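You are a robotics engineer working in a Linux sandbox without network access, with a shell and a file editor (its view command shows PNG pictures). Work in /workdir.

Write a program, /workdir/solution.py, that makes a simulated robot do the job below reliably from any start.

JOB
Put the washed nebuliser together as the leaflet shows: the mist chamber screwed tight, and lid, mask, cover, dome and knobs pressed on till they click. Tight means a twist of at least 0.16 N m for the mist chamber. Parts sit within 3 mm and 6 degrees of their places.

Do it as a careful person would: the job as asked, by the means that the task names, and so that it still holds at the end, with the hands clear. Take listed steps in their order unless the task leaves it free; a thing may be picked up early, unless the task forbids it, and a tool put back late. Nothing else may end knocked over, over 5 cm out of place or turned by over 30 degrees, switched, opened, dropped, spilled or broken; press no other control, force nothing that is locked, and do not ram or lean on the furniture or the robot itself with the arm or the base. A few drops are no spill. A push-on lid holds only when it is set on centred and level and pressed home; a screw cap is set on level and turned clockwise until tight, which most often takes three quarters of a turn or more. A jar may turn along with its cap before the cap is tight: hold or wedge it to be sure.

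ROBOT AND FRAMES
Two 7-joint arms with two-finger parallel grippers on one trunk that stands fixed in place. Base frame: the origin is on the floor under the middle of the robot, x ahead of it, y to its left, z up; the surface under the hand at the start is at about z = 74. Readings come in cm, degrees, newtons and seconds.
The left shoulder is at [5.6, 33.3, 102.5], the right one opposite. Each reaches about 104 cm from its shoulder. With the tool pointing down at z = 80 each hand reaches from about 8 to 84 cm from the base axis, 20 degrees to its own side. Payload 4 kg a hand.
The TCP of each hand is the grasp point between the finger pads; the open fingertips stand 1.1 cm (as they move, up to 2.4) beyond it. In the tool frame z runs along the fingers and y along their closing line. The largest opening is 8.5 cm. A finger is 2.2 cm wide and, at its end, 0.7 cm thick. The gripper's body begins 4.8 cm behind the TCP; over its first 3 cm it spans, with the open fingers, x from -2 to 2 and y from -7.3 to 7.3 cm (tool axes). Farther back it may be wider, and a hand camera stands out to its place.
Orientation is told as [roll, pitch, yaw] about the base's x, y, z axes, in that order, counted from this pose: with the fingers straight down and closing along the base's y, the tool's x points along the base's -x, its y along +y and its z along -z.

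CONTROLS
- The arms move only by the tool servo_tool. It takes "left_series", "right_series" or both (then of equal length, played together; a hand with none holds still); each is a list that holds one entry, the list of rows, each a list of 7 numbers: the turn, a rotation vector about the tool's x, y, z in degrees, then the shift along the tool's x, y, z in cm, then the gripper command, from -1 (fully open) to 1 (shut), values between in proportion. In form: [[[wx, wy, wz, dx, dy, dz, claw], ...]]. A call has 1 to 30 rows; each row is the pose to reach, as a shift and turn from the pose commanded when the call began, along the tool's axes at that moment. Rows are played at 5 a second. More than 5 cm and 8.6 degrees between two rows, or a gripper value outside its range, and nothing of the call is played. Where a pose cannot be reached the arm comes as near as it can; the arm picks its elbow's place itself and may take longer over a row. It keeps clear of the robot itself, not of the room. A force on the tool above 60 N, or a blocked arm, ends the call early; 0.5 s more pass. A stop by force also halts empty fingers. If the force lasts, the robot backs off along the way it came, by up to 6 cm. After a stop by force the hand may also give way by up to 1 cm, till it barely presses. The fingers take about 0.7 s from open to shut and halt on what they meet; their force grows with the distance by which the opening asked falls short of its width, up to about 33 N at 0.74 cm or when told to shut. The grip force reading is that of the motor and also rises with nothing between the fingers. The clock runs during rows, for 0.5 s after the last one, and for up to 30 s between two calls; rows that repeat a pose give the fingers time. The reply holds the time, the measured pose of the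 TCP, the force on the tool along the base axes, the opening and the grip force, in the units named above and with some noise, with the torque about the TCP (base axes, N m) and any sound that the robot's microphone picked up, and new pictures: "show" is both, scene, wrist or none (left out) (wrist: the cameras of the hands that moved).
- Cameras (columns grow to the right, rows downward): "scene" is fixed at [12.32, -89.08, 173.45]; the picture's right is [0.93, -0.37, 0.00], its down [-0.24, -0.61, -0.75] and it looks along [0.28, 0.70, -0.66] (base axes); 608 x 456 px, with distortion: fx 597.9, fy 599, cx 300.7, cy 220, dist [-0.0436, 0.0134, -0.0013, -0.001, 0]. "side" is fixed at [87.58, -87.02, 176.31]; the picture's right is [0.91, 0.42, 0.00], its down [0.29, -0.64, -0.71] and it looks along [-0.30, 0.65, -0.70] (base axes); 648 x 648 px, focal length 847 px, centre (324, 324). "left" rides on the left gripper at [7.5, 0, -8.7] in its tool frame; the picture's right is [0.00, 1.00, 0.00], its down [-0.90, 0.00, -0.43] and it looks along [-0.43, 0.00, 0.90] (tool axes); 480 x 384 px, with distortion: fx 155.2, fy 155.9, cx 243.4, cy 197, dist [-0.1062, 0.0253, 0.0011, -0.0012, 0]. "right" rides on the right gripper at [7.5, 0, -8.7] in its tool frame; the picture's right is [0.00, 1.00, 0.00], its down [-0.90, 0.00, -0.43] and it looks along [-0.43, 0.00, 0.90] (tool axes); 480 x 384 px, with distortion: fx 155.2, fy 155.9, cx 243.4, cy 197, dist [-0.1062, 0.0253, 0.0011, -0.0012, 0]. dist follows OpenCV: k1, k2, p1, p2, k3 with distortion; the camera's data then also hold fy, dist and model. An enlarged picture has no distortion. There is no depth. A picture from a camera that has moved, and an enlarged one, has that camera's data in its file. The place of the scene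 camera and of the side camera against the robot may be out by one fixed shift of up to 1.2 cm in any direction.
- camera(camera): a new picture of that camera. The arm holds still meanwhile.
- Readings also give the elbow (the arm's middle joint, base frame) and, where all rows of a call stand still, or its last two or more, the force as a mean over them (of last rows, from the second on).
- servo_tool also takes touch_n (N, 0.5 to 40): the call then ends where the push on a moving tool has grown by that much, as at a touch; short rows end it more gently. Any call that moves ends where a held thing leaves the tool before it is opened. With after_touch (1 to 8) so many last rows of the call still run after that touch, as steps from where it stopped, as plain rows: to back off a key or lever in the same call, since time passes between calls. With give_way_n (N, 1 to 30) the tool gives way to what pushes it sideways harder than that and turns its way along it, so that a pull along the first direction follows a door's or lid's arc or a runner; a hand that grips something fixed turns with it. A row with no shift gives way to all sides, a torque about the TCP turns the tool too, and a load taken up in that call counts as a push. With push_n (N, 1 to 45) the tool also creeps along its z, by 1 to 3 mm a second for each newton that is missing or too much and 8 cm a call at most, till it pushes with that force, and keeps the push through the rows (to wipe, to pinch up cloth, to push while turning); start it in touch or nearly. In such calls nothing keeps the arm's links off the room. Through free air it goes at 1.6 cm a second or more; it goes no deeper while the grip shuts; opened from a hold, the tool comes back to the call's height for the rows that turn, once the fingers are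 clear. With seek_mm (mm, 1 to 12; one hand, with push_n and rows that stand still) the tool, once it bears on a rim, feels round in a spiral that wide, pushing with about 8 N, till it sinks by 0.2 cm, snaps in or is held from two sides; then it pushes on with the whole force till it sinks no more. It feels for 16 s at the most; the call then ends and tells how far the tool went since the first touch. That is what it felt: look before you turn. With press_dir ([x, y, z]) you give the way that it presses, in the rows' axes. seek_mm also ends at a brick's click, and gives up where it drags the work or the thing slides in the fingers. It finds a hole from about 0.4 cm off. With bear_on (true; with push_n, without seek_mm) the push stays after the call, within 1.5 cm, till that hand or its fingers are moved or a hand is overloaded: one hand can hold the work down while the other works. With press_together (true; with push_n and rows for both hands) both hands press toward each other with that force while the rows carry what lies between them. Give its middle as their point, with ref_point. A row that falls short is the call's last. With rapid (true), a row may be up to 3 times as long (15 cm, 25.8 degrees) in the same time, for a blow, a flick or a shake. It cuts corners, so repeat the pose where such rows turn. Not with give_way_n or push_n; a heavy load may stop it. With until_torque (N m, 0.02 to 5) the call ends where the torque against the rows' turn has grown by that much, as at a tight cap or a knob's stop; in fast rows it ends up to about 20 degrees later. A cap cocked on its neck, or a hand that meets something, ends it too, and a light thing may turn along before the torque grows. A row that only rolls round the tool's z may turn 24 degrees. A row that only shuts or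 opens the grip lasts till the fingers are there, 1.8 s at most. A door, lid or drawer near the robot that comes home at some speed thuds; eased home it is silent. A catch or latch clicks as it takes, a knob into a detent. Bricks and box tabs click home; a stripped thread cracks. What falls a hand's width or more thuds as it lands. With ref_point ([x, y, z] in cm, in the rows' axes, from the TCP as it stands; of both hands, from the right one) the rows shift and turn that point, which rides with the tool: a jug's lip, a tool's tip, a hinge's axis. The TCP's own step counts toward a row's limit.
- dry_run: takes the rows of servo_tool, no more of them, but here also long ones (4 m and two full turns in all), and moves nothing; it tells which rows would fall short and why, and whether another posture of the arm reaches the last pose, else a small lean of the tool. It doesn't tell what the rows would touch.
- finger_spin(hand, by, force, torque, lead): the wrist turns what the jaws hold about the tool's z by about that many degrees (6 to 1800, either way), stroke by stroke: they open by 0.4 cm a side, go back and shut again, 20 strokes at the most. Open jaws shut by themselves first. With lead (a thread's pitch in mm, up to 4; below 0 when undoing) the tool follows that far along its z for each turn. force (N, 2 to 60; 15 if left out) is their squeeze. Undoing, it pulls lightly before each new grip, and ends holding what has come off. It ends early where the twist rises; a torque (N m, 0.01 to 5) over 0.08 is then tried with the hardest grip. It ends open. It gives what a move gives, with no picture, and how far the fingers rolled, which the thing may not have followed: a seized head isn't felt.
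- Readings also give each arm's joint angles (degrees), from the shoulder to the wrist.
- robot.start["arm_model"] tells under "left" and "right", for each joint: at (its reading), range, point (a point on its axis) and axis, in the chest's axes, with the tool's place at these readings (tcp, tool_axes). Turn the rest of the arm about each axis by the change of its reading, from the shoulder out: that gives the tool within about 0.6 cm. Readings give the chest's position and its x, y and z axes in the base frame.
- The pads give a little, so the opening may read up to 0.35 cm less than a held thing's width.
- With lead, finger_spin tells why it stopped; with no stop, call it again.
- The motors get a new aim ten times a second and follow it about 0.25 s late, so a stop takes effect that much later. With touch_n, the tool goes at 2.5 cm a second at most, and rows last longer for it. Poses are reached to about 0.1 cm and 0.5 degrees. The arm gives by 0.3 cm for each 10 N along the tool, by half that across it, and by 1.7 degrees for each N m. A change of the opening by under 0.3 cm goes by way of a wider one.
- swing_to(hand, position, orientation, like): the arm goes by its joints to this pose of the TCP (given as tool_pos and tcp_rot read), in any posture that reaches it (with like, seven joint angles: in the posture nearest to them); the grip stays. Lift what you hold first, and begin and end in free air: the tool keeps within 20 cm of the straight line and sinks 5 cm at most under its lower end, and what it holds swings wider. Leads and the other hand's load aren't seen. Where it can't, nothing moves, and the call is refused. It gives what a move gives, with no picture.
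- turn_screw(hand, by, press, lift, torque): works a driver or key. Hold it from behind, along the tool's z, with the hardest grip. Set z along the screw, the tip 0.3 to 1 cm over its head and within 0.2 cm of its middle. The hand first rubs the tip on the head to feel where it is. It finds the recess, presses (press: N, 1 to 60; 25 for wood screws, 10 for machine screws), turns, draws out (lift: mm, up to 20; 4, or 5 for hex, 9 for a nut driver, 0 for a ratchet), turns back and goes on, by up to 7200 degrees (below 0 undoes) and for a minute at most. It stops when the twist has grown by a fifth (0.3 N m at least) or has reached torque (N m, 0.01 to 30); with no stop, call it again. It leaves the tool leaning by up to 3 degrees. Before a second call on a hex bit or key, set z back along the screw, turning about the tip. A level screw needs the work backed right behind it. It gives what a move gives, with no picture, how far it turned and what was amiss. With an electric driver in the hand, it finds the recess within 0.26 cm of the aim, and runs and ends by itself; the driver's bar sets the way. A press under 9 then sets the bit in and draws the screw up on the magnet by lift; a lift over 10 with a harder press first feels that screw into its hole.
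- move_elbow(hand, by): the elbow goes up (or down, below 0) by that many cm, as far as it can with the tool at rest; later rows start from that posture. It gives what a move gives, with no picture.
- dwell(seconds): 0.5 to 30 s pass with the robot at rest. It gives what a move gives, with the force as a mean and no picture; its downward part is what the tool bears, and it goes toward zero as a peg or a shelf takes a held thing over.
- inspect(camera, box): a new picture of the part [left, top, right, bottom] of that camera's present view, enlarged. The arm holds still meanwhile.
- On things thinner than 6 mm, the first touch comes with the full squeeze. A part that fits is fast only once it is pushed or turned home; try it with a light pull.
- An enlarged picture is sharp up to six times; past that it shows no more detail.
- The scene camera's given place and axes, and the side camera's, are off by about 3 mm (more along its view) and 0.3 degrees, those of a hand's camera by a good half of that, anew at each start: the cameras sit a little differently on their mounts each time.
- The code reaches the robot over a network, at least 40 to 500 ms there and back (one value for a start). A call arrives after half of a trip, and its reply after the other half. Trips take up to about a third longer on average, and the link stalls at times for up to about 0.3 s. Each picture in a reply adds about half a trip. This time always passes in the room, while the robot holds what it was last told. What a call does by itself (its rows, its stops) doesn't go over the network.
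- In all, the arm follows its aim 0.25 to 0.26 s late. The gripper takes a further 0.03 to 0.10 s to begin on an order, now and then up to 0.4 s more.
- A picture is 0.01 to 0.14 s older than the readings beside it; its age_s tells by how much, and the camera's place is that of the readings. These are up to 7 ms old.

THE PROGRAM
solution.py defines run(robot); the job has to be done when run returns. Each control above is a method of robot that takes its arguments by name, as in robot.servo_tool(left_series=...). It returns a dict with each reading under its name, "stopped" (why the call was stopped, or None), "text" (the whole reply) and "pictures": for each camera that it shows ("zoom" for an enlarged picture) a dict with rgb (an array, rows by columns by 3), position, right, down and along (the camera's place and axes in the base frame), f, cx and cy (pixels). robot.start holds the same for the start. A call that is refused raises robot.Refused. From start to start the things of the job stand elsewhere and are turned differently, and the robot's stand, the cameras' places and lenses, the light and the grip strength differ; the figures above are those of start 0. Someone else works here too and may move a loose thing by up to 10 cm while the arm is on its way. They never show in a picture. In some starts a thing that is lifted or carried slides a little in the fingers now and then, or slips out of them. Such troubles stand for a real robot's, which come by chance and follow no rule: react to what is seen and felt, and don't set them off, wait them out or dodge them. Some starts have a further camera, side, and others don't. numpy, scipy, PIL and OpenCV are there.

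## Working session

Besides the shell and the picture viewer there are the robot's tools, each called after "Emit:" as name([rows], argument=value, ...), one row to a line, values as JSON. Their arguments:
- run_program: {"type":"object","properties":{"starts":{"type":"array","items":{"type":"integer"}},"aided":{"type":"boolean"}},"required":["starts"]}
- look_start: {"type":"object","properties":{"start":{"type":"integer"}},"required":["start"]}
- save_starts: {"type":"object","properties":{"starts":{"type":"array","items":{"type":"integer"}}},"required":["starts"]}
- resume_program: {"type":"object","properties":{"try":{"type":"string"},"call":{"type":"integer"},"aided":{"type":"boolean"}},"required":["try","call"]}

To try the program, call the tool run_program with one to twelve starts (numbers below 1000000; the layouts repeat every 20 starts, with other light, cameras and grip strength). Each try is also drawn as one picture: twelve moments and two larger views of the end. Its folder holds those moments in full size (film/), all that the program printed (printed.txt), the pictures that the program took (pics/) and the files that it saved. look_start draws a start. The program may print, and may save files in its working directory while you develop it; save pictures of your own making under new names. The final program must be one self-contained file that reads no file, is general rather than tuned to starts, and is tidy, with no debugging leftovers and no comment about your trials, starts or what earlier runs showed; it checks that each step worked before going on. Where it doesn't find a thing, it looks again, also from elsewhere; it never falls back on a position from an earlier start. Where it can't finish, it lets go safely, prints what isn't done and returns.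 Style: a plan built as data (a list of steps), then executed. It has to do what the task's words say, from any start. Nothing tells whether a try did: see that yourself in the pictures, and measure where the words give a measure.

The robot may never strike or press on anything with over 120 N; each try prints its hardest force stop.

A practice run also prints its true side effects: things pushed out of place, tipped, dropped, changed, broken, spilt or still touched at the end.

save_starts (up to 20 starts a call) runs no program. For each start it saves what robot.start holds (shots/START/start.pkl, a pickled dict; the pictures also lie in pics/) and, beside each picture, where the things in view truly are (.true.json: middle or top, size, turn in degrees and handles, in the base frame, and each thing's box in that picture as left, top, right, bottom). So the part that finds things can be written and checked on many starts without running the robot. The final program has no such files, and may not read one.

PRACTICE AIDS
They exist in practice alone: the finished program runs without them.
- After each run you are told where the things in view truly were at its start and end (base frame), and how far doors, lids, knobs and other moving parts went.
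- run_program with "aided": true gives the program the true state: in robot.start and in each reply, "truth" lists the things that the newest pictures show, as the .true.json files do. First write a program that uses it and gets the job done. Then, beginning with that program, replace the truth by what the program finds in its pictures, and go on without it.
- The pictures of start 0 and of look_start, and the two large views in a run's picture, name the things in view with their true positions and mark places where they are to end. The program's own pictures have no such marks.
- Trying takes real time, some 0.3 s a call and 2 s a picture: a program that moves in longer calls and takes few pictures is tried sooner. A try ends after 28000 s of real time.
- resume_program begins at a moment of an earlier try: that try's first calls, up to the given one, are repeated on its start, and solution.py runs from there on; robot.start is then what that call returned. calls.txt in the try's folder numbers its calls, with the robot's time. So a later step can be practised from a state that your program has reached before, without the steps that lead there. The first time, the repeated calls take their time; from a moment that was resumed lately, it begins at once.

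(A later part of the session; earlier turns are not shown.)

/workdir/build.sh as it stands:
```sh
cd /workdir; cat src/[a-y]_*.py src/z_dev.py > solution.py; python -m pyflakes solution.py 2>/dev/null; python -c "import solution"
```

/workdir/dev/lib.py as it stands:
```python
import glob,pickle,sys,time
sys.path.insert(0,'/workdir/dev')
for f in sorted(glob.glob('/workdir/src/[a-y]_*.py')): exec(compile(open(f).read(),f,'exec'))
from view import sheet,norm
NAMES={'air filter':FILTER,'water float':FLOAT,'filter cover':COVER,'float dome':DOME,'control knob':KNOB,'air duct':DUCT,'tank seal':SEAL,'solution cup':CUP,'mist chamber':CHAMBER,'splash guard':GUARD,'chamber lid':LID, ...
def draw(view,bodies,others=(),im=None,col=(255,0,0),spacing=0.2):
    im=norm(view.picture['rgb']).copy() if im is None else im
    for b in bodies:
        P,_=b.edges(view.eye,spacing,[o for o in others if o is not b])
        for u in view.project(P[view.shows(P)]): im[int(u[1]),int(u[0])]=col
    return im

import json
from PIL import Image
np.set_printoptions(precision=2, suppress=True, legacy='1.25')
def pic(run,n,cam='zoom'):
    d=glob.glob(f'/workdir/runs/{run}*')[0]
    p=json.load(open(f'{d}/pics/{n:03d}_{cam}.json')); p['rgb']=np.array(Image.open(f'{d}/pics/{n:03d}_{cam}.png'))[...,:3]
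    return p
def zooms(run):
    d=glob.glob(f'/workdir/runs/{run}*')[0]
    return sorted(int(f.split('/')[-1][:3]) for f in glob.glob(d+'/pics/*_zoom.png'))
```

```bash
cd /workdir && cat src/g_job.py src/z_dev.py
```

```text
# ---------------------------------------------------------------- the job

STATIONS = [(36, -48), (60, -48), (60, -24), (36, -24), (36, 0), (60, 0), (36, 44), (60, 44), (60, 22), (36, 22)]
MORE_STATIONS = [(72, 12), (72, -12), (72, 34), (72, -36), (24, 30), (24, -30), (24, 8), (48, 10), (48, -12),
                 (48, 33), (48, -36), (48, -62), (48, 58)]
LIKELY, SURE = 0.2, 0.3
ATTEMPTS = 12
TIGHT_TORQUE = 0.26


class Job:
    def __init__(self, robot):
        readings = dict(robot.start)
        self.hands = [Hand(robot, side, readings) for side in ('right', 'left')]
        self.active = self.hands[0]
        self.bench = Bench(self.hands)
        self.trail = {}
        self.doubt = dict.fromkeys((step.part for step in PLAN), 0)
        self.strikes = 0

    # ---- getting about

    def travel(self, hand, target):
        """Sends the other hand to rest, then goes up as far as needed, over to the target, and down to it."""
        if self.active is not hand:
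            self.travel(self.active, self.active.rest)
            self.active = hand
        if hand.wound_up() and target is not hand.rest:
            self.travel(hand, hand.rest)
            hand.swing(hand.rest)
        start, way = hand.pose, []
        if apart(start.p, target.p) > 1.5 or hand.miss(Pose(start.p, target.R)) > 1.0:
            for z in np.arange(TABLE + 14, TABLE + 36, 2.0):
                way = [start.at_height(max(z, start.p[2])), target.at_height(max(z, target.p[2]))]
                poses = hand.path(*way)[len(hand.path(way[0])) - 1:]
                if self.bench.clearance(np.vstack([pose.out(hand.skin()) for pose in poses])) > 2.0:
                    break
        if way and hand.go(*way) or hand.miss(target) > 0.6 and hand.blocked(target, 2.0, 6):
            raise Setback('the hand met something on its way')
        if hand.miss(target) > 1.5 and target is not hand.rest:
            raise Setback('the hand fell short')

    def hover(self, hand, point, height, yaws=(90, 135, -90)):
        """Brings the hand's camera over a point, or as near as the area that is known to be free allows."""
        point = np.array([point[0], point[1], 0.0])
        while self.bench.area is not None and outside(self.bench.area, point) > 0 and apart(point, hand.shoulder) > 30:
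            point -= normed((point - hand.shoulder) * [1, 1, 0])
        poses = [hand.over(point, yaw * hand.sign, height) for yaw in yaws]
        pose = next((pose for pose in poses if hand.reaches(pose)), poses[0])
        while self.bench.clearance(pose.out(hand.skin())) < 3:
            pose = hand.over(point, heading(-pose.R[:, 0]), pose.p[2] + 1)
        self.travel(hand, pose)

    def nearest_hand(self, point):
        return min(self.hands, key=lambda hand: apart(hand.shoulder, point) - 5 * (hand is self.active) - 99 * bool(hand.held))

    # ---- finding things

    def view_from_above(self, point):
        hand = self.nearest_hand(point)
        self.hover(hand, point, TABLE + 27)
        return hand.look(hand.pose.out(hand.lens.eye + [[-14, -25, 35], [20, 0, 35], [-14, 25, 35]]))

    def survey(self):
        """Finds the unit and the parts, and measures how the cameras sit on the hands."""
        for hand in self.hands:
            hand.grip(8.5)
            hand.swing(hand.rest)
        views = [(self.view_from_above(point), self.active) for point in STATIONS]
        self.bench.unit = sight_unit([view for view, _ in views])
        for hand in reversed(self.hands):
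            self.calibrate(hand)
        for view, hand in views:
            view.remount(hand.mount)
        self.bench.take_stock([view for view, _ in views], self.doubt, LIKELY)
        note('survey', None, [], *[f'{b.kind.name.split()[1]} {b.score:.2f}' for b in self.bench.loose])
        self.bench.mark_out()

    def calibrate(self, hand):
        """Measures how the hand's camera sits on its mount, from the unit as seen from several sides."""
        unit = self.bench.unit
        for _ in range(2):
            views = []
            for yaw, height in ((50, 19), (110, 22), (170, 16), (230, 19), (80, 16)):
                self.hover(hand, unit.pose.p, TABLE + height, [hand.sign * hand.bearing(unit.pose.p) + yaw])
                views.append(hand.look(unit.skin()))
                mount = mount_error(views, unit) if len(views) >= 3 else None
                if mount is not None:
                    hand.mount = mount
                    note('mount', None, [], len(views), mount)
                    return
            self.find_unit()
        raise Setback('the unit cannot be made out')

    def find_unit(self):
        """Finds the unit anew, with all that sits on it."""
        unit = self.bench.unit
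        for offset in ((0, 0, 0), (0, 10, 0), (0, -10, 0), (-10, 0, 0), (10, 0, 0)):
            view = self.view_from_above(unit.pose.p + offset)
            carried = [Body(body.kind, unit.pose.inverse() @ body.pose) for body in self.bench.mounted.values()]
            seen = sight_unit([view], carried, [unit.pose])
            note('unit', view, [seen], round(seen.score, 2), seen.pose.p - unit.pose.p)
            if seen.score > 0.5:
                self.bench.move_unit(seen.pose)
                return view
        raise Setback('the unit is not to be seen')

    def take_stock(self, view):
        self.bench.strike_off(view, self.active.obstructions())
        self.bench.take_stock([view], [kind for kind, doubt in self.doubt.items() if doubt < 2], SURE)

    def examine(self, kind, near):
        """A part near a point, however it lies, from close looks from three sides; None if it is not there."""
        hand, views = self.nearest_hand(near), []
        for angle in (90, 180, 270):
            self.hover(hand, near + 8.5 * turn('z', hand.bearing(near) + angle)[:, 0], near[2] + 15)
            views.append(hand.look(near + (kind.size + 3) * AROUND))
        known = self.bench.bodies()
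        body = locate(views, kind, near, known)
        if body is None:
            for view in views: note('examine', view, [], kind.name, 'NONE', near)
            return None
        colour = np.mean([colouring(view, body, known) for view in views])
        for view in views: note('examine', view, [body], kind.name, round(body.score, 2), round(colour, 2), near, body.middle, round(body.pose.tilt()), others=known)
        if body.score < 0.57 or colour < 0.3:
            return None
        if body.upright():
            x, y, z = body.middle - UP * kind.height / 2
            body.pose = placed(x, y, z if z > TABLE + 0.5 else TABLE, heading(body.pose.R[:, 0]))
        return body

    def search(self, kind):
        """Looks for a part along the way it went, then from station to station. One that may have fallen is examined closely."""
        bench, ruled_out = self.bench, []
        trail = self.trail.get(kind, [bench.unit.pose.p])
        for point in trail + sorted(STATIONS + MORE_STATIONS, key=lambda point: apart(point, trail[0])):
            view = self.view_from_above(point)
            self.take_stock(view)
            pixels = view.spots(kind, view.unexplained(kind, bench.bodies()), 3) if self.doubt[kind] >= 2 else []
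            spots = [bench.spot_at(view, pixel, kind) for pixel in pixels]
            note('search', view, bench.loose, kind.name, [b.middle for b in bench.parts(kind)], spots)
            for spot in spots:
                if bench.missing(kind) and outside(bench.area, spot) < 8 and all(apart(spot, other) > 2 for other in ruled_out):
                    ruled_out.append(spot)
                    body = self.examine(kind, spot)
                    if body:
                        bench.admit(body)
            if not bench.missing(kind):
                return
        if not bench.parts(kind):
            self.doubt[kind] += 2
            raise Setback('it is nowhere to be seen')

    def lose(self, body, why):
        """Gives up what was known of a part's place."""
        self.bench.loose.remove(body)
        self.trail[body.kind] = [body.middle]
        self.doubt[body.kind] += 1
        raise Setback(why)

    # ---- taking and moving parts

    def take(self, grasp, body):
        hand, kind = grasp.hand, body.kind
        self.bench.tried.append(grasp.pose)
        standoff = body.skin()[:, 2].max() + 2.5 - grasp.pose.out(fingers(grasp.width).skin)[:, 2].min()
        hand.aim_fingers(grasp.opening)
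        self.travel(hand, grasp.pose.shifted(standoff * UP))
        view, hidden = hand.look(body.surroundings(1.5)), hand.obstructions() + self.bench.bodies(body)
        seen = slide(view, Body(kind, body.pose), 1.2, hidden, view.likeness(kind))
        fit(view, seen, [0.4, 0.4, 0, 0, 0, 10 * (not kind.round)], hidden)
        note('pick', view, [seen], kind.name, hand.side, round(seen.score, 2), seen.pose.p - body.pose.p, round(grasp.merit, 1), round(grasp.opening - grasp.width, 1), others=hidden)
        if seen.score < 0.52:
            self.lose(body, 'it is not where it was seen')
        target, body.pose = seen.pose @ body.pose.inverse() @ grasp.pose, seen.pose
        hand.go(target.shifted((standoff - 1.5) * UP), step=1.5)
        if hand.blocked(target, 0.8, 4):
            self.lose(body, 'a finger came down on something')
        hand.settle(target, 0.1)
        hand.grip(0)
        if not -0.6 < hand.width - grasp.width < 0.4:
            hand.grip(grasp.opening)
            self.lose(body, 'the fingers did not shut on it')
        self.bench.loose.remove(body)
        self.trail[kind] = [body.middle]
        hold = hand.pose.inverse() @ body.pose
        if kind.round and body.upright():
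            hold = Pose(hold.p, hand.pose.R.T @ turn('z', heading(hand.pose.R[:, 1]) - 90))
        hand.held, hand.held_width, self.strikes = Body(kind, hold), hand.width, 0
        view = hand.look(body.surroundings(0.8))
        seen = fit(view, hand.load(), [0.2, 0.2, 0, 0, 0, 2 * (not kind.round)], [hand.fingers()])
        note('grip', view, [seen], round(seen.score, 2), (seen.pose.p - hand.load().pose.p) @ hand.pose.R, others=[hand.fingers()])
        hand.held = Body(kind, hand.pose.inverse() @ seen.pose)

    def set_down(self, hand, step):
        way = self.bench.setting_down(hand, hand.held, hand.width, step)
        if way is None:
            raise Setback('there is no room to set it down')
        self.bench.tried.append(way.pose)
        self.travel(hand, way.pose.shifted(2.5 * UP))
        if not hand.blocked(way.pose.shifted(0.3 * UP), 0.5, 4):
            hand.go(way.pose.shifted(-1.2 * UP), step=0.2, rest=0, touch_n=4)
        part, hand.held = hand.load(), None
        note('down', None, [], part.middle, round(part.pose.tilt()), round(part.foot(), 2), round(way.merit, 1))
        hand.grip(way.opening)
        hand.go(hand.pose.shifted(UP * (part.kind.size + 4)), step=1.5)
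        self.trail[part.kind] = [part.middle]
        if self.doubt[part.kind] < 2 and part.upright():
            self.bench.loose.append(Body(part.kind, placed(*part.pose.p[:2], TABLE, heading(part.pose.R[:, 0]))))
        else:
            self.doubt[part.kind] += 2

    def fetch(self, step):
        """Gets the step's part into a hand that can put it in its place, first standing it up or bringing it nearer if need be."""
        bench, kind = self.bench, step.part
        for _ in range(5):
            if not bench.parts(kind) or self.doubt[kind] >= 2 and bench.missing(kind):
                self.search(kind)
            ways = []
            for hand in self.hands:
                for placing in bench.placings(hand, step)[:1]:
                    ways += [(min(grasp.merit, placing.merit, 0.8) - apart(hand.shoulder, body.middle) / 50, grasp, body)
                             for body in bench.parts(kind) if body.upright()
                             for grasp in bench.upright_grasps(hand, kind, body.pose, 11, [2.0, 1.1], body)[:1]]
            if ways:
                _, grasp, body = max(ways, key=lambda way: way[0])
                self.take(grasp, body)
                return grasp.hand
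            body = bench.parts(kind)[0]
            grasp = bench.moving_grasp(body, step)
            if grasp is None:
                self.lose(body, 'no hand can get at it')
            self.take(grasp, body)
            self.strikes = 2
            self.set_down(grasp.hand, step)
        raise Setback('it does not come to stand within reach')

    # ---- putting parts in their places

    def measure_hold(self, hand):
        """Sees how the part sits between the fingers, where it may have slid."""
        part, tool, hidden = hand.load(), hand.pose, [hand.fingers()]
        view = hand.look(part.surroundings(0.8))
        pads = Pose(tool.out([0, 0, tip_length(hand.width) - 0.7]), tool.R)
        sunk = fit(view, hand.load(), [0.03, 0.05, 0.3, 0, 0, 0.5], hidden, frame=pads)
        tries = [slide(view, Body(part.kind, pads @ Pose(np.zeros(3), turn('y', pitch)) @ pads.inverse() @ part.pose),
                       1.4, hidden, view.likeness(part.kind), tool.R.T[::2]) for pitch in range(-32, 33, 8)]
        turned = [fit(view, body, [0.4, 0.05, 0.4, 0, 5, 0.5], hidden, (0.3, 0.2, 0.12, 0.08), pads)
                  for body in sorted(tries, key=lambda body: -body.score)[:3]]
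        best = max([sunk] + turned, key=lambda body: body.score + 0.15 * (body is sunk))
        note('hold', view, [best], part.kind.name, *[(round(b.score, 2), (b.pose.p - part.pose.p) @ tool.R, round(b.pose.tilt(), 1)) for b in (sunk, max(turned, key=lambda b: b.score))], 'SLID' * (best is not sunk), others=hidden)
        hand.held = Body(part.kind, tool.inverse() @ best.pose)
        if best.pose.tilt() > 8 or apart(best.pose.out(UP * part.kind.tips), tool.p) > 0.7:
            self.strikes += 2
            raise Setback('it has slid in the fingers')

    def measure_base(self, view, step, hidden):
        """Sees exactly where the thing is that the step's part goes onto, and tells whether it is there at all."""
        bench, base = self.bench, self.bench.base_of(step)
        hidden = hidden + [body for body in bench.mounted.values() if body is not base]
        freedom = [0.3, 0.3, 0, 0, 0, 0.5 * (base is bench.unit)]
        tries = [Body(base.kind, base.pose), slide(view, Body(base.kind, base.pose), 0.8, hidden)]
        seen = max((fit(view, body, freedom, hidden) for body in tries), key=lambda body: body.score)
        note('base', view, [seen], round(seen.score, 2), seen.pose.p - base.pose.p, others=hidden)
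        if seen.score < 0.45:
            return False
        if base is bench.unit:
            bench.move_unit(seen.pose)
        base.pose = seen.pose
        return True

    def seated_pose(self, hand, step):
        """The tool's pose, near the present one, with the held part on its seat."""
        part, seat = hand.load().pose, self.bench.seat_of(step)
        level = spin(np.degrees(np.cross(part.R[:, 2], UP))) if part.tilt() > 1.5 else np.eye(3)
        twist = 0 if step.part.round else wrap(2 * (heading(seat.R[:, 0]) - heading(part.R[:, 0]))) / 2
        return Pose(seat.p, turn('z', twist) @ level @ part.R) @ hand.held.pose.inverse()

    def line_up(self, hand, step):
        """Carries the held part over its place; gives the tool's pose that seats it."""
        bench = self.bench
        placings = bench.placings(hand, step)
        if not placings:
            self.strikes += 2
            raise Setback('this hand does not reach its place')
        self.travel(hand, placings[0].pose.shifted(UP * (step.entry + 2.8)))
        self.measure_hold(hand)
        bench.tried.append(placings[0].pose)
        view = hand.look(np.vstack([bench.base_of(step).skin(), Body(step.part, bench.seat_of(step)).surroundings(1.5)]))
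        if not self.measure_base(view, step, hand.obstructions()):
            raise Setback('its place is not where it was')
        return self.seated_pose(hand, step)

    def let_in(self, hand, goal, step):
        """Lets the held part down into its place, feeling for the way in where it bears on a rim."""
        hand.go(goal.shifted(UP * (step.entry + 1.2)), step=1.0)
        above = goal.shifted(UP * (step.entry + 0.5))
        hand.go(above, step=0.5)
        hand.settle(above, 0.06)
        home = goal.p[2] + (0.75 if step.fixing == 'screw' else 0.35)
        hand.go(goal.shifted(-0.5 * UP), step=0.2, rest=0, touch_n=3)
        note('touch', None, [], 3, hand.pose.p - goal.p)
        if hand.pose.p[2] > home:
            hand.go(goal.at_height(hand.pose.p[2] + 0.1), rest=2)
            hand.go(goal.shifted(-0.5 * UP), step=0.15, rest=0, touch_n=7)
            note('touch', None, [], 7, hand.pose.p - goal.p)
        for width in (2, 4):
            if hand.pose.p[2] > home:
                hand.push(9, seek_mm=width)
                note('seek', None, [], hand.pose.p - goal.p)
        if hand.pose.p[2] > home:
            self.strikes += 1
            raise Setback('it did not go in')

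    def seat(self, hand, goal):
        """Presses a part lightly home, and lets go."""
        hand.push(6)
        hand.push(2)
        note('press', None, [], 2, hand.pose.p - goal.p, hand.heard)
        hand.release()

    def click(self, hand, goal):
        """Presses a part on till it clicks, and lets go."""
        held = hand.held
        for _ in range(3):
            for force in (12, 20, 30):
                hand.push(force)
                note('press', None, [], force, hand.pose.p - goal.p, hand.heard)
                if hand.clicked():
                    break
            else:
                break
            hand.push(2)
            hand.release()
            if hand.clicked():
                return
            hand.grip(0)
            hand.held = held
        self.strikes += 1
        raise Setback('it did not click')

    def screw(self, hand, goal):
        """Screws a part tight, and lets go. One that sticks before it is down is taken off again."""
        hand.push(6)
        hand.push(2)
        held, hand.held = hand.held, None
        rolled = 0
        for _ in range(3):
            reply = hand.call('finger_spin', hand=hand.side, by=720, force=20, torque=TIGHT_TORQUE, lead=3)
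            note('spin', None, [], reply['fingers rolled'], reply['stopped'], hand.pose.p - goal.p)
            rolled += abs(reply['fingers rolled'])
            if 'torque' in str(reply['stopped']):
                if rolled > 270:
                    return hand.release()
                break
        hand.call('finger_spin', hand=hand.side, by=-720, force=30, lead=-3)
        hand.grip(0)
        hand.held = held
        self.strikes += 2
        raise Setback('it did not screw down tight')

    def confirm(self, hand, step):
        """Draws the hand back, and sees that the part sits in its place."""
        bench, kind = self.bench, step.part
        hand.go(hand.pose.shifted(UP * (kind.height - kind.tips + 4)), step=1.5)
        tries = [Body(kind, bench.seat_of(step)) for _ in range(2)]
        view, hidden = hand.look(tries[0].surroundings(1.0)), hand.obstructions() + bench.bodies()
        slide(view, tries[1], 0.5, hidden)
        seen = max((fit(view, body, [0.1, 0.1, 0.15, 1, 1, 0], hidden) for body in tries), key=lambda body: body.score)
        note('check', view, [seen], round(seen.score, 2), seen.pose.p - bench.seat_of(step).p, round(seen.pose.tilt(), 1), others=hidden)
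        if seen.score < 0.45:
            self.find_unit()
            middle = Body(kind, bench.seat_of(step)).middle
            found = self.examine(kind, middle)
            if np.linalg.norm(found.middle - middle) > 0.8 if found else colouring(view, seen, hidden) < 0.2:
                self.doubt[kind] += 2
                self.trail[kind] = [middle]
                raise Setback('it does not sit in its place')
        bench.mounted[step] = Body(kind, bench.seat_of(step))

    # ---- carrying out the plan

    def recover(self, step):
        """After a setback: lifts the hand, looks about, and sets down a part that has to be taken anew."""
        hand = self.active
        if hand.held and not hand.holding():
            kind, hand.held = hand.held.kind, None
            first, last = self.trail[kind][0], hand.pose.p
            self.trail[kind] = [(first + last) / 2, last, first]
            self.doubt[kind] += 2
        hand.go(hand.pose.at_height(max(hand.pose.p[2], min(hand.pose.p[2] + 6, TABLE + 27))), step=1.5)
        if not hand.held:
            hand.grip(8.5)
        self.take_stock(self.find_unit())
        if hand.held and self.strikes >= 2:
            self.doubt[hand.held.kind] += 1
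            self.set_down(hand, step)

    def complete(self, step):
        self.bench.tried = []
        for attempt in range(ATTEMPTS):
            try:
                if attempt:
                    self.recover(step)
                hand = self.active if self.active.held else self.fetch(step)
                goal = self.line_up(hand, step)
                hand.heard = ''
                self.let_in(hand, goal, step)
                getattr(self, step.fixing)(hand, goal)
                self.confirm(hand, step)
                return True
            except Setback as setback:
                print(f'{step.part.name}: {setback}')
        return False

    def finish(self, step):
        """Sets down what is still held, and takes the hands out of the way."""
        hand = self.active
        for _ in range(3):
            try:
                if hand.holding():
                    hand.go(hand.pose.shifted(4 * UP), step=1.5)
                    self.set_down(hand, step)
                hand.held = None
                return self.travel(hand, hand.rest)
            except Setback as setback:
                print(f'clearing the hands: {setback}')

    def begin(self):
        for _ in range(3):
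            try:
                return self.survey() or True
            except Setback as setback:
                print(f'looking over the table: {setback}')
        return False


def run(robot):
    job = Job(robot)
    to_do = list(PLAN)
    if job.begin():
        while to_do and job.complete(to_do[0]):
            to_do.pop(0)
    job.finish(to_do[0] if to_do else None)
    print('Not done: ' + ', '.join(step.part.name for step in to_do) if to_do else 'The nebuliser is put together.')


# DEV ONLY
import pickle, time, re, traceback
from PIL import Image
np.set_printoptions(precision=2, suppress=True, legacy='1.25')
_N = [0]; _LOG = []; _T = {}
def _w(*words):
    with open('log.txt', 'a') as f: f.write(' '.join(str(w) for w in words) + '\n')
_print = print
def print(*words):
    _w('!!', *words); _print(f'[{_N[0]}]', *words)
def note(tag, view, bodies, *words, others=()):
    if view is None: return _w('#   ', tag, *words)
    im = view.picture['rgb'].astype(np.float32); im = (np.clip(im / np.percentile(im, 99.5), 0, 1) ** .75 * 255).astype(np.uint8)
    for b, col in zip(bodies, [(255, 0, 0), (255, 255, 0), (0, 255, 0)] * 9):
        P, _ = b.edges(view.eye, 0.1, [o for o in others if o is not b])
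        for u in view.project(P[view.shows(P)]): im[int(u[1]), int(u[0])] = col
    _N[0] += 1
    Image.fromarray(im).save(f'n{_N[0]:03d}_{tag}.jpg', quality=90)
    ser = lambda b: (b.kind.name, b.pose.p, b.pose.R, b.kind.pieces[3].at[1] * 2 - .7 if b.kind.name == 'fingers' else b.score)
    _LOG.append((tag, view.picture, view.camera.p, view.camera.R, [ser(b) for b in bodies], [ser(b) for b in others], _T.get('truth')))
    _w(f'#[{_N[0]}]', tag, *words)
_call = Hand.call
def _logged(self, control, **a):
    r = _call(self, control, **a)
    odd = [l.replace("the force on the tool changed by as much as was asked; the commanded pose now lies on the row's line, as far along as the tool got", 'TOUCH') for l in r['text'].split('\n') if not re.match(r'(left_|right_|time_s|chest|left joints|right joints)', l)]
    opts = {k: v for k, v in a.items() if 'series' not in k}
    n = len(a.get(self.side + '_series', [[]])[0])
    _w(f"{r['time_s']} {self.side[0]} {control[:5]} n={n} {opts or ''} -> {self.read('tool_pos')} {self.read('tcp_rot')} F{self.read('wrist_force')} w{self.read('grip_width')} J{[round(a) for a in self.read('joint angles')]}", *odd)
    return r
Hand.call = _logged
_run = run
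def run(robot):
    _insp = robot.inspect
    def insp(**a):
        r = _insp(**a); _T['truth'] = r.get('truth'); return r
    try: robot.inspect = insp
    except Exception: pass
    try: _run(robot)
    except Exception: _w('!!', traceback.format_exc()); raise
    finally: pickle.dump(_LOG, open('notes.pkl', 'wb'))
```

```bash
cd /workdir && sh build.sh && time OMP_NUM_THREADS=1 python dev/plan.py 2>&1 | tail -30
```

```text
0: cover[r2.0/1.8/10 r2.0/2.0/10 r2.0/2.0/0 > 0.6 5s] knob[r2.0/2.0/10 r2.0/2.0/10 l2.0/1.8/0 > 0.4 6s] cup[l2.0/1.8/10 l2.0/2.0/10 r2.0/2.0/0 > 2.0 10s] chamber[l2.0/1.9/10 l2.0/2.0/10 l2.0/2.0/0 > 2.0 7s]
1: float[r2.0/1.9/10 r2.0/1.9/10 r2.0/2.0/0 > 1.4 7s] duct[r2.0/1.8/10 r2.0/2.0/10 r2.0/2.0/0 > 0.9 1s] chamber[l2.0/2.0/10 l2.0/1.9/10 r2.0/2.0/0 > 2.0 5s]
2:
3: knob[r2.0/1.4/10 r2.0/1.8/10 r2.0/1.8/0 > 0.4 5s]
4:
5: chamber[l2.0/1.7/0 l2.0/2.0/0 r2.0/2.0/0 > 2.0 8s]
6: knob[r2.0/2.0/10 r2.0/1.8/10 r2.0/1.9/0 > 0.4 6s] knob[r2.0/1.7/20 r2.0/1.8/20 r2.0/1.9/0 > 0.4 4s]
7: seal[r2.0/1.7/10 r2.0/1.9/10 r2.0/2.0/0 > 2.0 7s]
8:
9:
10:
11:
12: filter[r2.0/1.7/10 r2.0/1.7/10 r2.0/2.0/0 > 1.3 7s]
13:
14: knob[r2.0/1.8/10 r2.0/1.8/10 r2.0/2.0/0 > 0.4 6s] cup[l2.0/1.8/0 l2.0/2.0/0 r2.0/2.0/0 > 2.0 13s] guard[l2.0/1.8/0 l2.0/2.0/0 r2.0/2.0/0 > 2.0 5s] lid[l2.0/1.7/0 l2.0/2.0/0 r2.0/2.0/0 > 2.0 7s] mask[l2.0/1.7/0 l2.0/2.0/0 r2.0/2.0/0 > 2.0 11s]
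15: lid[l1.8/1.4/10 l2.0/1.7/10 r2.0/2.0/0 > 2.0 10s]
16: cover[r2.0/1.5/10 r2.0/1.9/10 r2.0/1.9/0 > 0.6 5s] dome[r2.0/2.0/10 r2.0/1.9/10 r2.0/2.0/0 > 1.2 5s]
17:
18:
19:
real	2m0.271s
user	3m51.007s
sys	0m0.800s
```

View /workdir/start0/pics/000_scene.png

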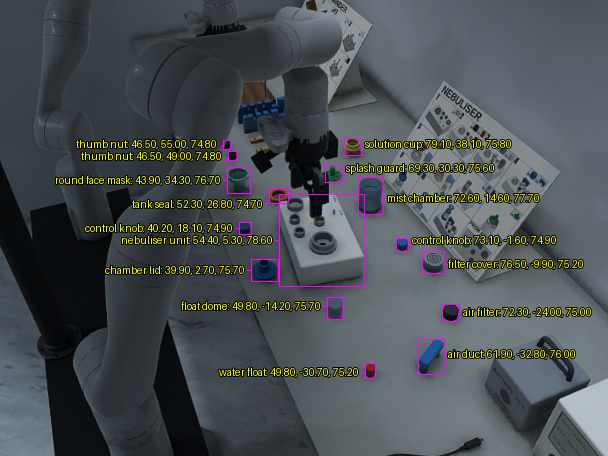

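```bash
cd /workdir && ls pics v runs | head -100; cat dev/sum.py; cat dev/ns.py
```

```text
pics:

runs:
002_start18
003_start18
004_start18
005_start18
006_start1
007_start1
008_start6
009_start6
010_start20
010_start26
010_start30
010_start34
011_start21
011_start22
011_start23
011_start24
011_start25
011_start27
011_start28
011_start29
011_start31
011_start32
011_start33
011_start35
012_start3
013_start0
013_start1
013_start14
013_start9
014_start0
014_start14
014_start2
014_start4
014_start5
014_start6
014_start7
014_start8
015_start10
015_start11
016_start12
016_start13
016_start16
016_start17
016_start18
017_start12
017_start14
017_start18
018_start12
018_start14
018_start18
019_start1
019_start2
019_start3
019_start4

v:
a.png
b.png
c.png
h.txt
leaf.png
leaf0.png
scenes0.png
scenes1.png
import sys,glob,re
for d in sorted(glob.glob(f'/workdir/runs/{sys.argv[1]}*')):
    print('==',d.split('/')[-1]); row=''
    for l in open(d+'/log.txt'):
        l=l.rstrip()
        z=lambda: re.findall(r'\[([^\]]*)\]',l)[-1].split()[-1]
        if re.match(r'#\[\d+\] pick',l):
            row+=' | '+l.split()[3][:5]
        elif re.match(r'#\[\d+\] grip',l) and float(l.split()[2])<0.6: row+=' g'+l.split()[2]
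        elif re.match(r'#\[\d+\] hold',l):
            a=re.findall(r'\(([\d.]+), array\(\[(.*?)\]\), ([\d.]+)\)',l); s,o,t=a['SLID' in l]; o=[float(v) for v in o.split(',')]
            if float(s)<.6 or abs(o[2])>.12 or float(t)>2 or 'SLID' in l: row+=f" H{l.split()[0][1:]}{s},{o[0]},{o[2]},{t}"+'S'*('SLID' in l)
        elif re.match(r'#\[\d+\] base',l) and float(l.split()[2])<0.6: row+=' b'+l.split()[2]
        elif re.match(r'#\[\d+\] check',l) and (float(l.split()[2])<0.7 or abs(float(z()))>.12): row+=' c'+l.split()[2]+','+z()
        elif l.startswith('#    touch'): row+=' t'+z()
        elif l.startswith('#    press'): row+=' P'+l.split()[2]+':'+z()
        elif l.startswith('#    seek'): row+=' SEEK'+z()
        elif l.startswith('#    spin'): row+=' spin'+l.split()[2]+':'+z()
        elif l.startswith('!!'): row+=' <'+l[3:50].split(':')[-1].strip()[:22]+'>'
    print(row)
import sys,glob,numpy as np
sys.path.insert(0,'/workdir/dev')
from view import *
d=glob.glob(f'/workdir/runs/{sys.argv[1]}*')[0]; pat=sys.argv[2] if len(sys.argv)>2 else ''
fs=sorted(glob.glob(d+'/n*.jpg'))
if '-' in pat: a,b=map(int,pat.split('-')); fs=[f for f in fs if a<=int(f.split('/')[-1][1:4])<=b]
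elif pat[:1].isdigit(): fs=[f for f in fs if int(f.split('/')[-1][1:4]) in map(int,pat.split(','))]
else: fs=[f for f in fs if pat in f.split('/')[-1]]
w=int(sys.argv[3]) if len(sys.argv)>3 else 400
sheet([np.array(Image.open(f)) for f in fs],min(len(fs),1920//w),'/workdir/v/a.png',size=(w,w*4//5),labels=[f.split('/')[-1][1:-4] for f in fs],nrm=False)
```

View /workdir/v/leaf.png

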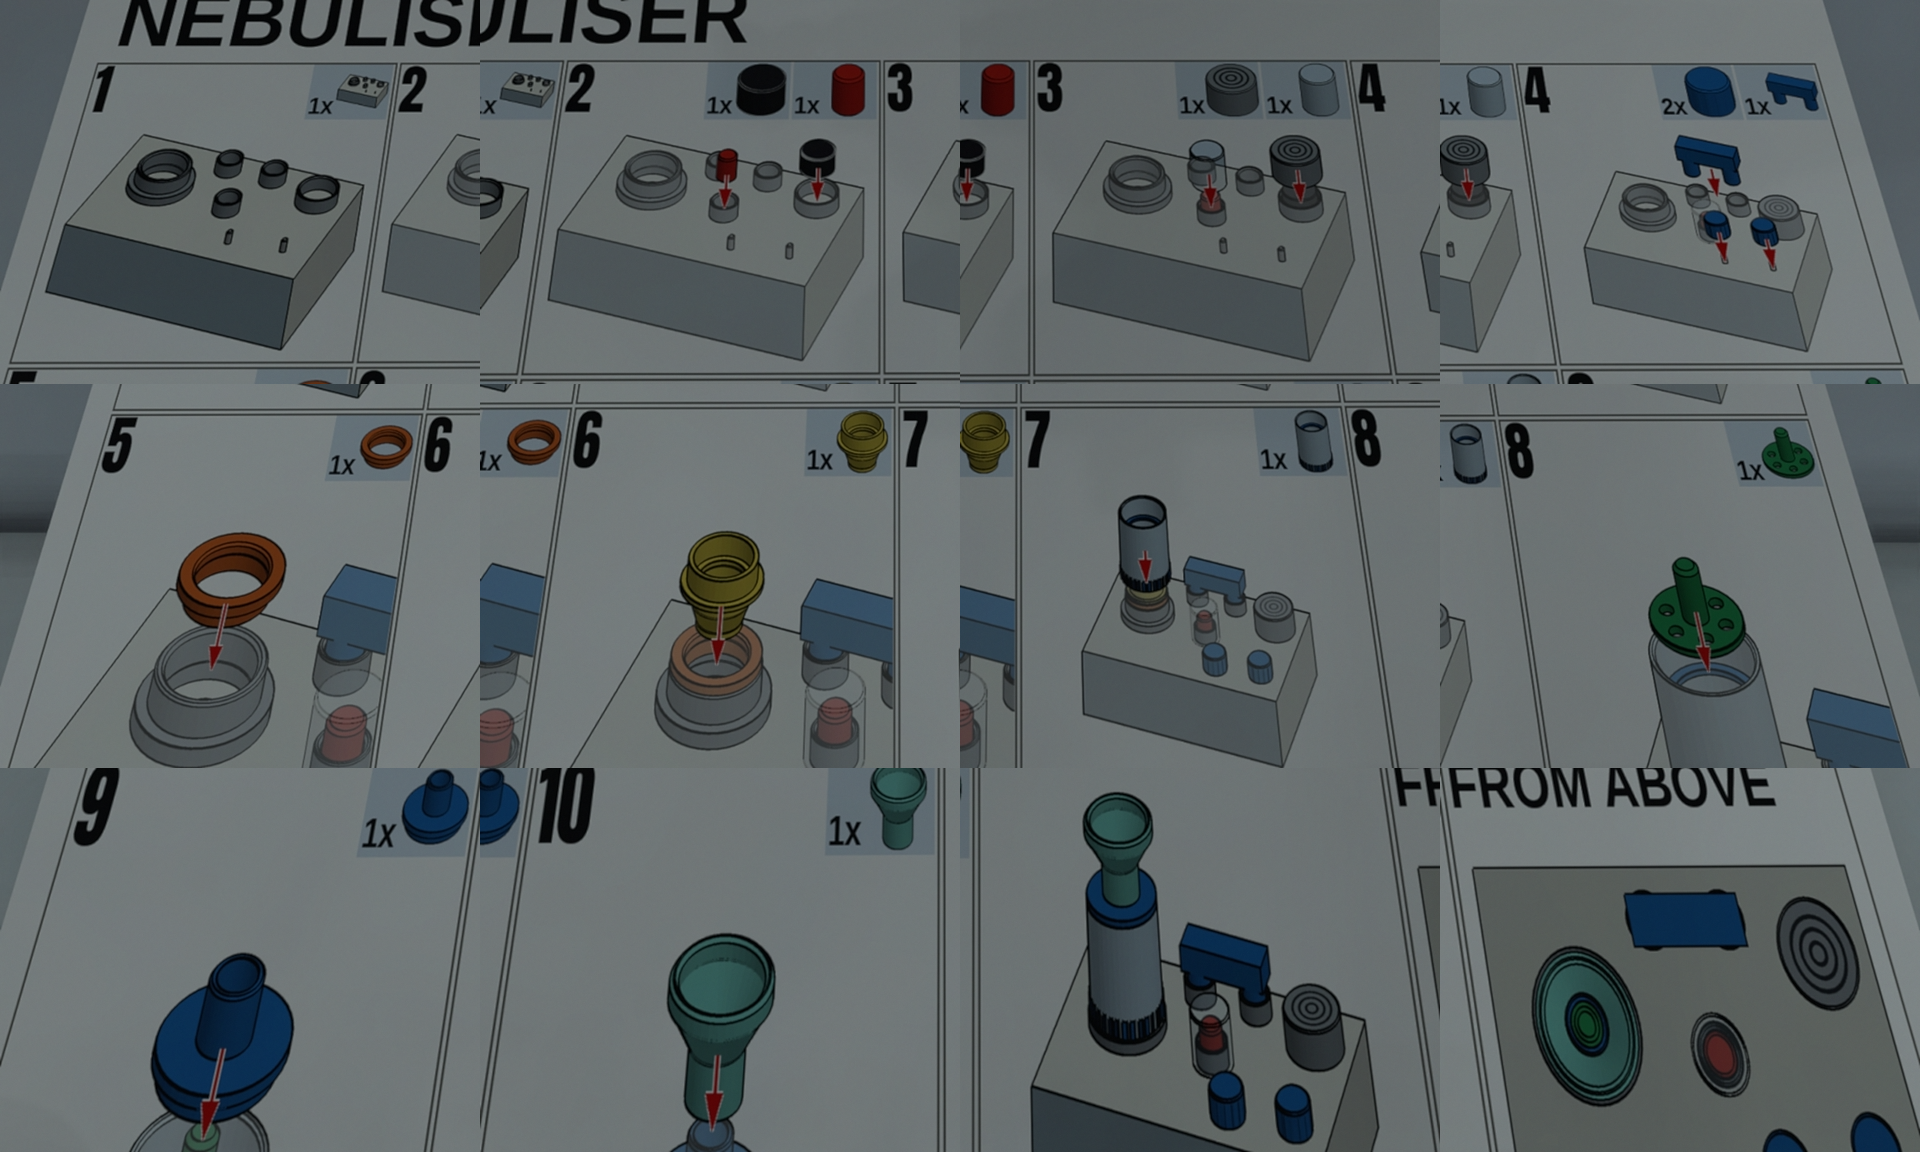

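Emit:
run_program(starts=[53,55,56,57,59,40], aided=true)

```text
start 53: the program ran to its end; ended at 619 s after 338 calls; force stops 0; side effects: none; picture: runs/020_start53/film.png
truly, at the start (base frame, cm): nebuliser unit middle [47.9, 0.7, 78.6], turned -92.0 degrees; tank seal middle [57.9, 22.5, 74.7], turned 95.0 degrees; solution cup middle [64.7, 37.6, 75.8], turned 9.0 degrees; splash guard middle [41.0, -16.6, 75.6], turned 140.0 degrees; air duct middle [63.4, 5.0, 76.0], turned -93.0 degrees; air filter middle [48.6, -16.5, 75.0], turned -55.0 degrees; water float middle [58.9, -10.0, 75.2], turned 137.0 degrees; mist chamber middle [30.6, 26.1, 77.7], turned -160.0 degrees; chamber lid middle [49.6, 40.0, 75.7], turned -155.0 degrees; round face mask middle [47.3, 19.6, 76.7], turned -55.0 degrees; filter cover middle [39.6, -29.6, 75.2], turned -107.0 degrees; float dome middle [61.0, -27.1, 75.7], turned 41.0 degrees; control knob middle [36.4, 6.5, 74.9], turned 45.0 degrees; control knob middle [63.6, -5.6, 74.9], turned 161.0 degrees; clamp bar middle [52.0, 48.5, 74.6], turned -90.0 degrees; nebuliser leaflet middle [79.4, 7.3, 87.3], turned -96.0 degrees
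truly, at the end (base frame, cm): nebuliser unit middle [47.9, 0.7, 78.6], turned -93.0 degrees; tank seal middle [49.1, 6.8, 83.1], turned 65.0 degrees; solution cup middle [49.0, 6.7, 83.4], turned 39.0 degrees; splash guard middle [49.1, 6.9, 88.7], turned 110.0 degrees; air duct middle [52.9, -0.4, 83.0], turned -93.0 degrees; air filter middle [51.2, -7.8, 82.0], turned -100.0 degrees; water float middle [47.5, -0.5, 82.2], turned -178.0 degrees; mist chamber middle [49.0, 6.9, 85.6], turned 7.0 degrees; chamber lid middle [49.0, 6.9, 90.3], turned 161.0 degrees; round face mask middle [49.0, 6.9, 92.5], turned -146.0 degrees; filter cover middle [51.1, -7.8, 82.3], turned -138.0 degrees; float dome middle [47.5, -0.5, 82.7], turned 40.0 degrees; control knob middle [43.2, -2.6, 81.9], turned -151.0 degrees; control knob middle [43.5, -7.9, 81.9], turned 145.0 degrees; thumb nut middle [36.5, 49.0, 74.8], turned 90.0 degrees; thumb nut middle [36.5, 55.0, 74.8], turned 90.0 degrees
truly, parts that move: monitor switch turns from -10 (shut) to 10 (open) degrees: -10 at the start, -10 to -10 on the way, -10 at the end
[65] The nebuliser is put together.

start 55: the program ran to its end; ended at 743 s after 369 calls; force stops 0; side effects: none; picture: runs/020_start55/film.png
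truly, at the start (base frame, cm): nebuliser unit middle [51.4, -8.3, 78.6], turned 91.0 degrees; tank seal middle [35.3, 10.2, 74.7], turned 93.0 degrees; solution cup middle [49.9, 12.3, 75.8], turned 135.0 degrees; splash guard middle [64.1, 26.0, 75.6], turned 134.0 degrees; air duct middle [58.0, -35.9, 76.0], turned -70.0 degrees; air filter middle [48.6, -41.1, 75.0], turned -86.0 degrees; water float middle [62.7, -27.7, 75.2], turned -131.0 degrees; mist chamber middle [45.8, 24.4, 77.7], turned 89.0 degrees; chamber lid middle [72.4, 3.1, 75.7], turned -5.0 degrees; round face mask middle [60.5, 10.3, 76.7], turned 42.0 degrees; filter cover middle [71.8, -21.1, 75.2], turned 110.0 degrees; float dome middle [38.6, -32.2, 75.7], turned 110.0 degrees; control knob middle [34.9, -7.1, 74.9], turned -139.0 degrees; control knob middle [68.4, -36.1, 74.9], turned -100.0 degrees; clamp bar middle [57.0, 33.5, 74.6], turned -90.0 degrees; thumb nut middle [41.5, 34.0, 74.8], turned 90.0 degrees
truly, at the end (base frame, cm): nebuliser unit middle [51.4, -8.3, 78.6], turned 90.0 degrees; tank seal middle [50.6, -14.5, 83.1], turned 104.0 degrees; solution cup middle [50.5, -14.5, 83.4], turned 120.0 degrees; splash guard middle [50.6, -14.5, 88.7], turned 119.0 degrees; air duct middle [46.4, -7.4, 83.0], turned -90.0 degrees; air filter middle [47.7, 0.1, 82.0], turned -27.0 degrees; water float middle [51.8, -7.1, 82.2], turned -160.0 degrees; mist chamber middle [50.6, -14.5, 85.6], turned -119.0 degrees; chamber lid middle [50.6, -14.5, 90.3], turned -64.0 degrees; round face mask middle [50.6, -14.5, 92.5], turned 57.0 degrees; filter cover middle [47.8, 0.1, 82.3], turned 109.0 degrees; float dome middle [51.8, -7.1, 82.7], turned 137.0 degrees; control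 knob middle [56.0, -4.7, 81.9], turned -154.0 degrees; control knob middle [55.4, 0.5, 81.9], turned -116.0 degrees; thumb nut middle [41.5, 52.0, 74.8], turned 90.0 degrees; thumb nut middle [41.5, 46.0, 74.8], turned 90.0 degrees
[7] water float: it left the fingers
[40] air duct: it has slid in the fingers
[78] The nebuliser is put together.

start 56: the program ran to its end; ended at 755 s after 385 calls; force stops 0; side effects: none; picture: runs/020_start56/film.png
truly, at the start (base frame, cm): nebuliser unit middle [44.7, -2.4, 78.6], turned 86.0 degrees; tank seal middle [40.6, 28.5, 74.7], turned -92.0 degrees; solution cup middle [33.5, 18.3, 75.8], turned -34.0 degrees; splash guard middle [43.1, 17.0, 75.6], turned 109.0 degrees; air duct middle [59.8, 2.7, 76.0], turned 71.0 degrees; air filter middle [52.6, -39.9, 75.0], turned 81.0 degrees; water float middle [38.6, -26.6, 75.2], turned 126.0 degrees; mist chamber middle [66.1, 26.6, 77.7], turned -104.0 degrees; chamber lid middle [60.5, -14.4, 75.7], turned 108.0 degrees; round face mask middle [53.6, 26.7, 76.7], turned -137.0 degrees; filter cover middle [30.6, -41.8, 75.2], turned 138.0 degrees; float dome middle [30.7, -27.9, 75.7], turned -132.0 degrees; control knob middle [52.4, -26.0, 74.9], turned -31.0 degrees; control knob middle [45.4, -33.0, 74.9], turned -75.0 degrees; thumb nut middle [36.5, 39.0, 74.8], turned 90.0 degrees; clamp bar middle [52.0, 38.5, 74.6], turned -90.0 degrees
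truly, at the end (base frame, cm): nebuliser unit middle [43.5, -11.6, 78.6], turned 85.0 degrees; tank seal middle [42.1, -17.6, 83.1], turned -93.0 degrees; solution cup middle [42.1, -17.6, 83.4], turned -74.0 degrees; splash guard middle [42.1, -17.8, 88.7], turned 79.0 degrees; air duct middle [38.6, -10.3, 83.0], turned 85.0 degrees; air filter middle [40.7, -2.8, 82.0], turned 97.0 degrees; water float middle [43.9, -10.4, 82.2], turned -115.0 degrees; mist chamber middle [42.1, -17.7, 85.6], turned 80.0 degrees; chamber lid middle [42.1, -17.7, 90.3], turned 93.0 degrees; round face mask middle [42.1, -17.7, 92.5], turned 162.0 degrees; filter cover middle [40.6, -2.9, 82.3], turned 178.0 degrees; float dome middle [44.0, -10.4, 82.7], turned -59.0 degrees; control knob middle [48.3, -3.2, 81.9], turned 16.0 degrees; control knob middle [48.4, -8.4, 81.9], turned -45.0 degrees; thumb nut middle [36.5, 51.0, 74.8], turned 90.0 degrees; thumb nut middle [36.5, 45.0, 74.8], turned 90.0 degrees
[70] The nebuliser is put together.

start 57: the program ran to its end; ended at 671 s after 326 calls; force stops 0; side effects: none; picture: runs/020_start57/film.png
truly, at the start (base frame, cm): nebuliser unit middle [42.1, -15.1, 78.6], turned -156.0 degrees; tank seal middle [32.0, 3.1, 74.7], turned 163.0 degrees; solution cup middle [49.2, 22.2, 75.8], turned 155.0 degrees; splash guard middle [41.6, 5.2, 75.6], turned 18.0 degrees; air duct middle [59.2, -38.2, 76.0], turned -173.0 degrees; air filter middle [51.2, -48.9, 75.0], turned -46.0 degrees; water float middle [64.3, -15.8, 75.2], turned 87.0 degrees; mist chamber middle [32.8, 16.8, 77.7], turned -96.0 degrees; chamber lid middle [65.3, -7.1, 75.7], turned -171.0 degrees; round face mask middle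 [56.5, 12.8, 76.7], turned -47.0 degrees; filter cover middle [66.3, -47.1, 75.2], turned 52.0 degrees; float dome middle [32.5, -45.9, 75.7], turned 4.0 degrees; control knob middle [44.1, -46.2, 74.9], turned 10.0 degrees; control knob middle [48.1, -29.9, 74.9], turned 151.0 degrees; clamp bar middle [52.0, 33.5, 74.6], turned -90.0 degrees; thumb nut middle [36.5, 34.0, 74.8], turned 90.0 degrees
truly, at the end (base frame, cm): nebuliser unit middle [42.2, -15.1, 78.6], turned -156.0 degrees; tank seal middle [48.2, -13.3, 83.1], turned 89.0 degrees; solution cup middle [48.2, -13.3, 83.4], turned 94.0 degrees; splash guard middle [48.2, -13.2, 88.7], turned 18.0 degrees; air duct middle [43.4, -20.0, 83.0], turned 24.0 degrees; air filter middle [36.0, -21.8, 82.0], turned -17.0 degrees; water float middle [40.8, -15.2, 82.2], turned 56.0 degrees; mist chamber middle [48.1, -13.3, 85.6], turned 60.0 degrees; chamber lid middle [48.1, -13.3, 90.3], turned 143.0 degrees; round face mask middle [48.1, -13.3, 92.5], turned -62.0 degrees; filter cover middle [36.0, -21.9, 82.3], turned 7.0 degrees; float dome middle [40.9, -15.2, 82.7], turned 64.0 degrees; control knob middle [37.0, -12.4, 81.9], turned 40.0 degrees; control knob middle [32.5, -15.1, 81.9], turned -149.0 degrees; thumb nut middle [36.5, 52.0, 74.8], turned 90.0 degrees; thumb nut middle [36.5, 46.0, 74.8], turned 90.0 degrees
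[33] air duct: it has slid in the fingers
[69] The nebuliser is put together.

start 59: the program ran to its end; ended at 706 s after 327 calls; force stops 0; side effects: none; picture: runs/020_start59/film.png
truly, at the start (base frame, cm): nebuliser unit middle [41.6, -1.9, 78.6], turned -22.0 degrees; tank seal middle [65.9, 37.7, 74.7], turned -97.0 degrees; solution cup middle [32.7, 15.1, 75.8], turned -42.0 degrees; splash guard middle [60.3, -6.3, 75.6], turned 72.0 degrees; air duct middle [59.0, -15.8, 76.0], turned 100.0 degrees; air filter middle [50.5, -28.3, 75.0], turned -68.0 degrees; water float middle [54.7, -19.8, 75.2], turned 74.0 degrees; mist chamber middle [62.0, 4.9, 77.7], turned 40.0 degrees; chamber lid middle [54.0, 26.6, 75.7], turned 118.0 degrees; round face mask middle [40.7, 36.8, 76.7], turned -75.0 degrees; filter cover middle [59.1, -37.7, 75.2], turned 151.0 degrees; float dome middle [41.5, -25.0, 75.7], turned -159.0 degrees; control knob middle [46.5, -34.8, 74.9], turned -131.0 degrees; control knob middle [38.8, -17.4, 74.9], turned 132.0 degrees; battery pack middle [65.0, -52.0, 80.8], turned -90.0 degrees; black plug middle [49.6, -56.0, 74.7], turned -90.0 degrees
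truly, at the end (base frame, cm): nebuliser unit middle [41.6, -1.9, 78.6], turned -22.0 degrees; tank seal middle [36.2, 1.1, 83.1], turned -67.0 degrees; solution cup middle [36.2, 1.1, 83.4], turned -43.0 degrees; splash guard middle [36.3, 1.2, 88.7], turned 12.0 degrees; air duct middle [44.4, 2.3, 83.0], turned -22.0 degrees; air filter middle [50.7, -1.8, 82.0], turned -38.0 degrees; water float middle [42.6, -2.7, 82.2], turned 103.0 degrees; mist chamber middle [36.2, 1.2, 85.6], turned -108.0 degrees; chamber lid middle [36.2, 1.2, 90.3], turned 88.0 degrees; round face mask middle [36.2, 1.2, 92.5], turned -121.0 degrees; filter cover middle [50.8, -1.8, 82.3], turned 136.0 degrees; float dome middle [42.6, -2.7, 82.7], turned -128.0 degrees; control knob middle [48.2, -9.0, 81.9], turned -102.0 degrees; control knob middle [43.2, -7.5, 81.9], turned 149.0 degrees; thumb nut middle [36.5, 50.0, 74.8], turned 90.0 degrees; thumb nut middle [36.5, 56.0, 74.8], turned 90.0 degrees
[65] The nebuliser is put together.

start 40: the program ran to its end; ended at 880 s after 402 calls; force stops 0; side effects: none; picture: runs/020_start40/film.png
truly, at the start (base frame, cm): nebuliser unit middle [54.5, 5.3, 78.6], turned 82.0 degrees; tank seal middle [52.3, 26.8, 74.7], turned 136.0 degrees; solution cup middle [79.1, 38.1, 75.8], turned 20.0 degrees; splash guard middle [69.3, 30.2, 75.6], turned -176.0 degrees; air duct middle [61.9, -32.8, 76.0], turned 30.0 degrees; air filter middle [72.2, -24.1, 75.0], turned 133.0 degrees; water float middle [49.8, -30.7, 75.2], turned -112.0 degrees; mist chamber middle [72.6, 14.5, 77.7], turned 176.0 degrees; chamber lid middle [39.9, 2.7, 75.7], turned -113.0 degrees; round face mask middle [44.0,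 34.2, 76.7], turned 178.0 degrees; filter cover middle [76.5, -10.0, 75.2], turned 8.0 degrees; float dome middle [49.8, -14.2, 75.7], turned -172.0 degrees; control knob middle [40.2, 18.1, 74.9], turned 173.0 degrees; control knob middle [73.1, -1.6, 74.9], turned 45.0 degrees; thumb nut middle [46.5, 49.0, 74.8], turned 90.0 degrees; clamp bar middle [62.0, 48.5, 74.6], turned -90.0 degrees
truly, at the end (base frame, cm): nebuliser unit middle [54.4, 5.3, 78.6], turned 82.0 degrees; tank seal middle [52.8, -0.8, 83.1], turned 90.0 degrees; solution cup middle [52.8, -0.7, 83.4], turned 25.0 degrees; splash guard middle [52.9, -0.8, 88.7], turned 154.0 degrees; air duct middle [49.6, 6.9, 83.0], turned 83.0 degrees; air filter middle [52.1, 14.1, 82.0], turned 148.0 degrees; water float middle [55.0, 6.3, 82.2], turned -59.0 degrees; mist chamber middle [52.8, -0.8, 85.6], turned 179.0 degrees; chamber lid middle [52.8, -0.8, 90.3], turned 22.0 degrees; round face mask middle [52.8, -0.8, 92.5], turned 148.0 degrees; filter cover middle [52.0, 14.1, 82.3], turned 88.0 degrees; float dome middle [55.0, 6.4, 82.7], turned -178.0 degrees; control knob middle [59.5, 8.2, 81.9], turned -158.0 degrees; control knob middle [59.6, 13.4, 81.9], turned -155.0 degrees; thumb nut middle [46.5, 49.0, 74.8], turned 90.0 degrees; thumb nut middle [46.5, 55.0, 74.8], turned 90.0 degrees
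truly, parts that move: monitor switch turns from -10 (shut) to 10 (open) degrees: -10 at the start, -10 to -10 on the way, -10 at the end
[37] air duct: it has slid in the fingers
[40] air duct: it left the fingers
[84] The nebuliser is put together.
```

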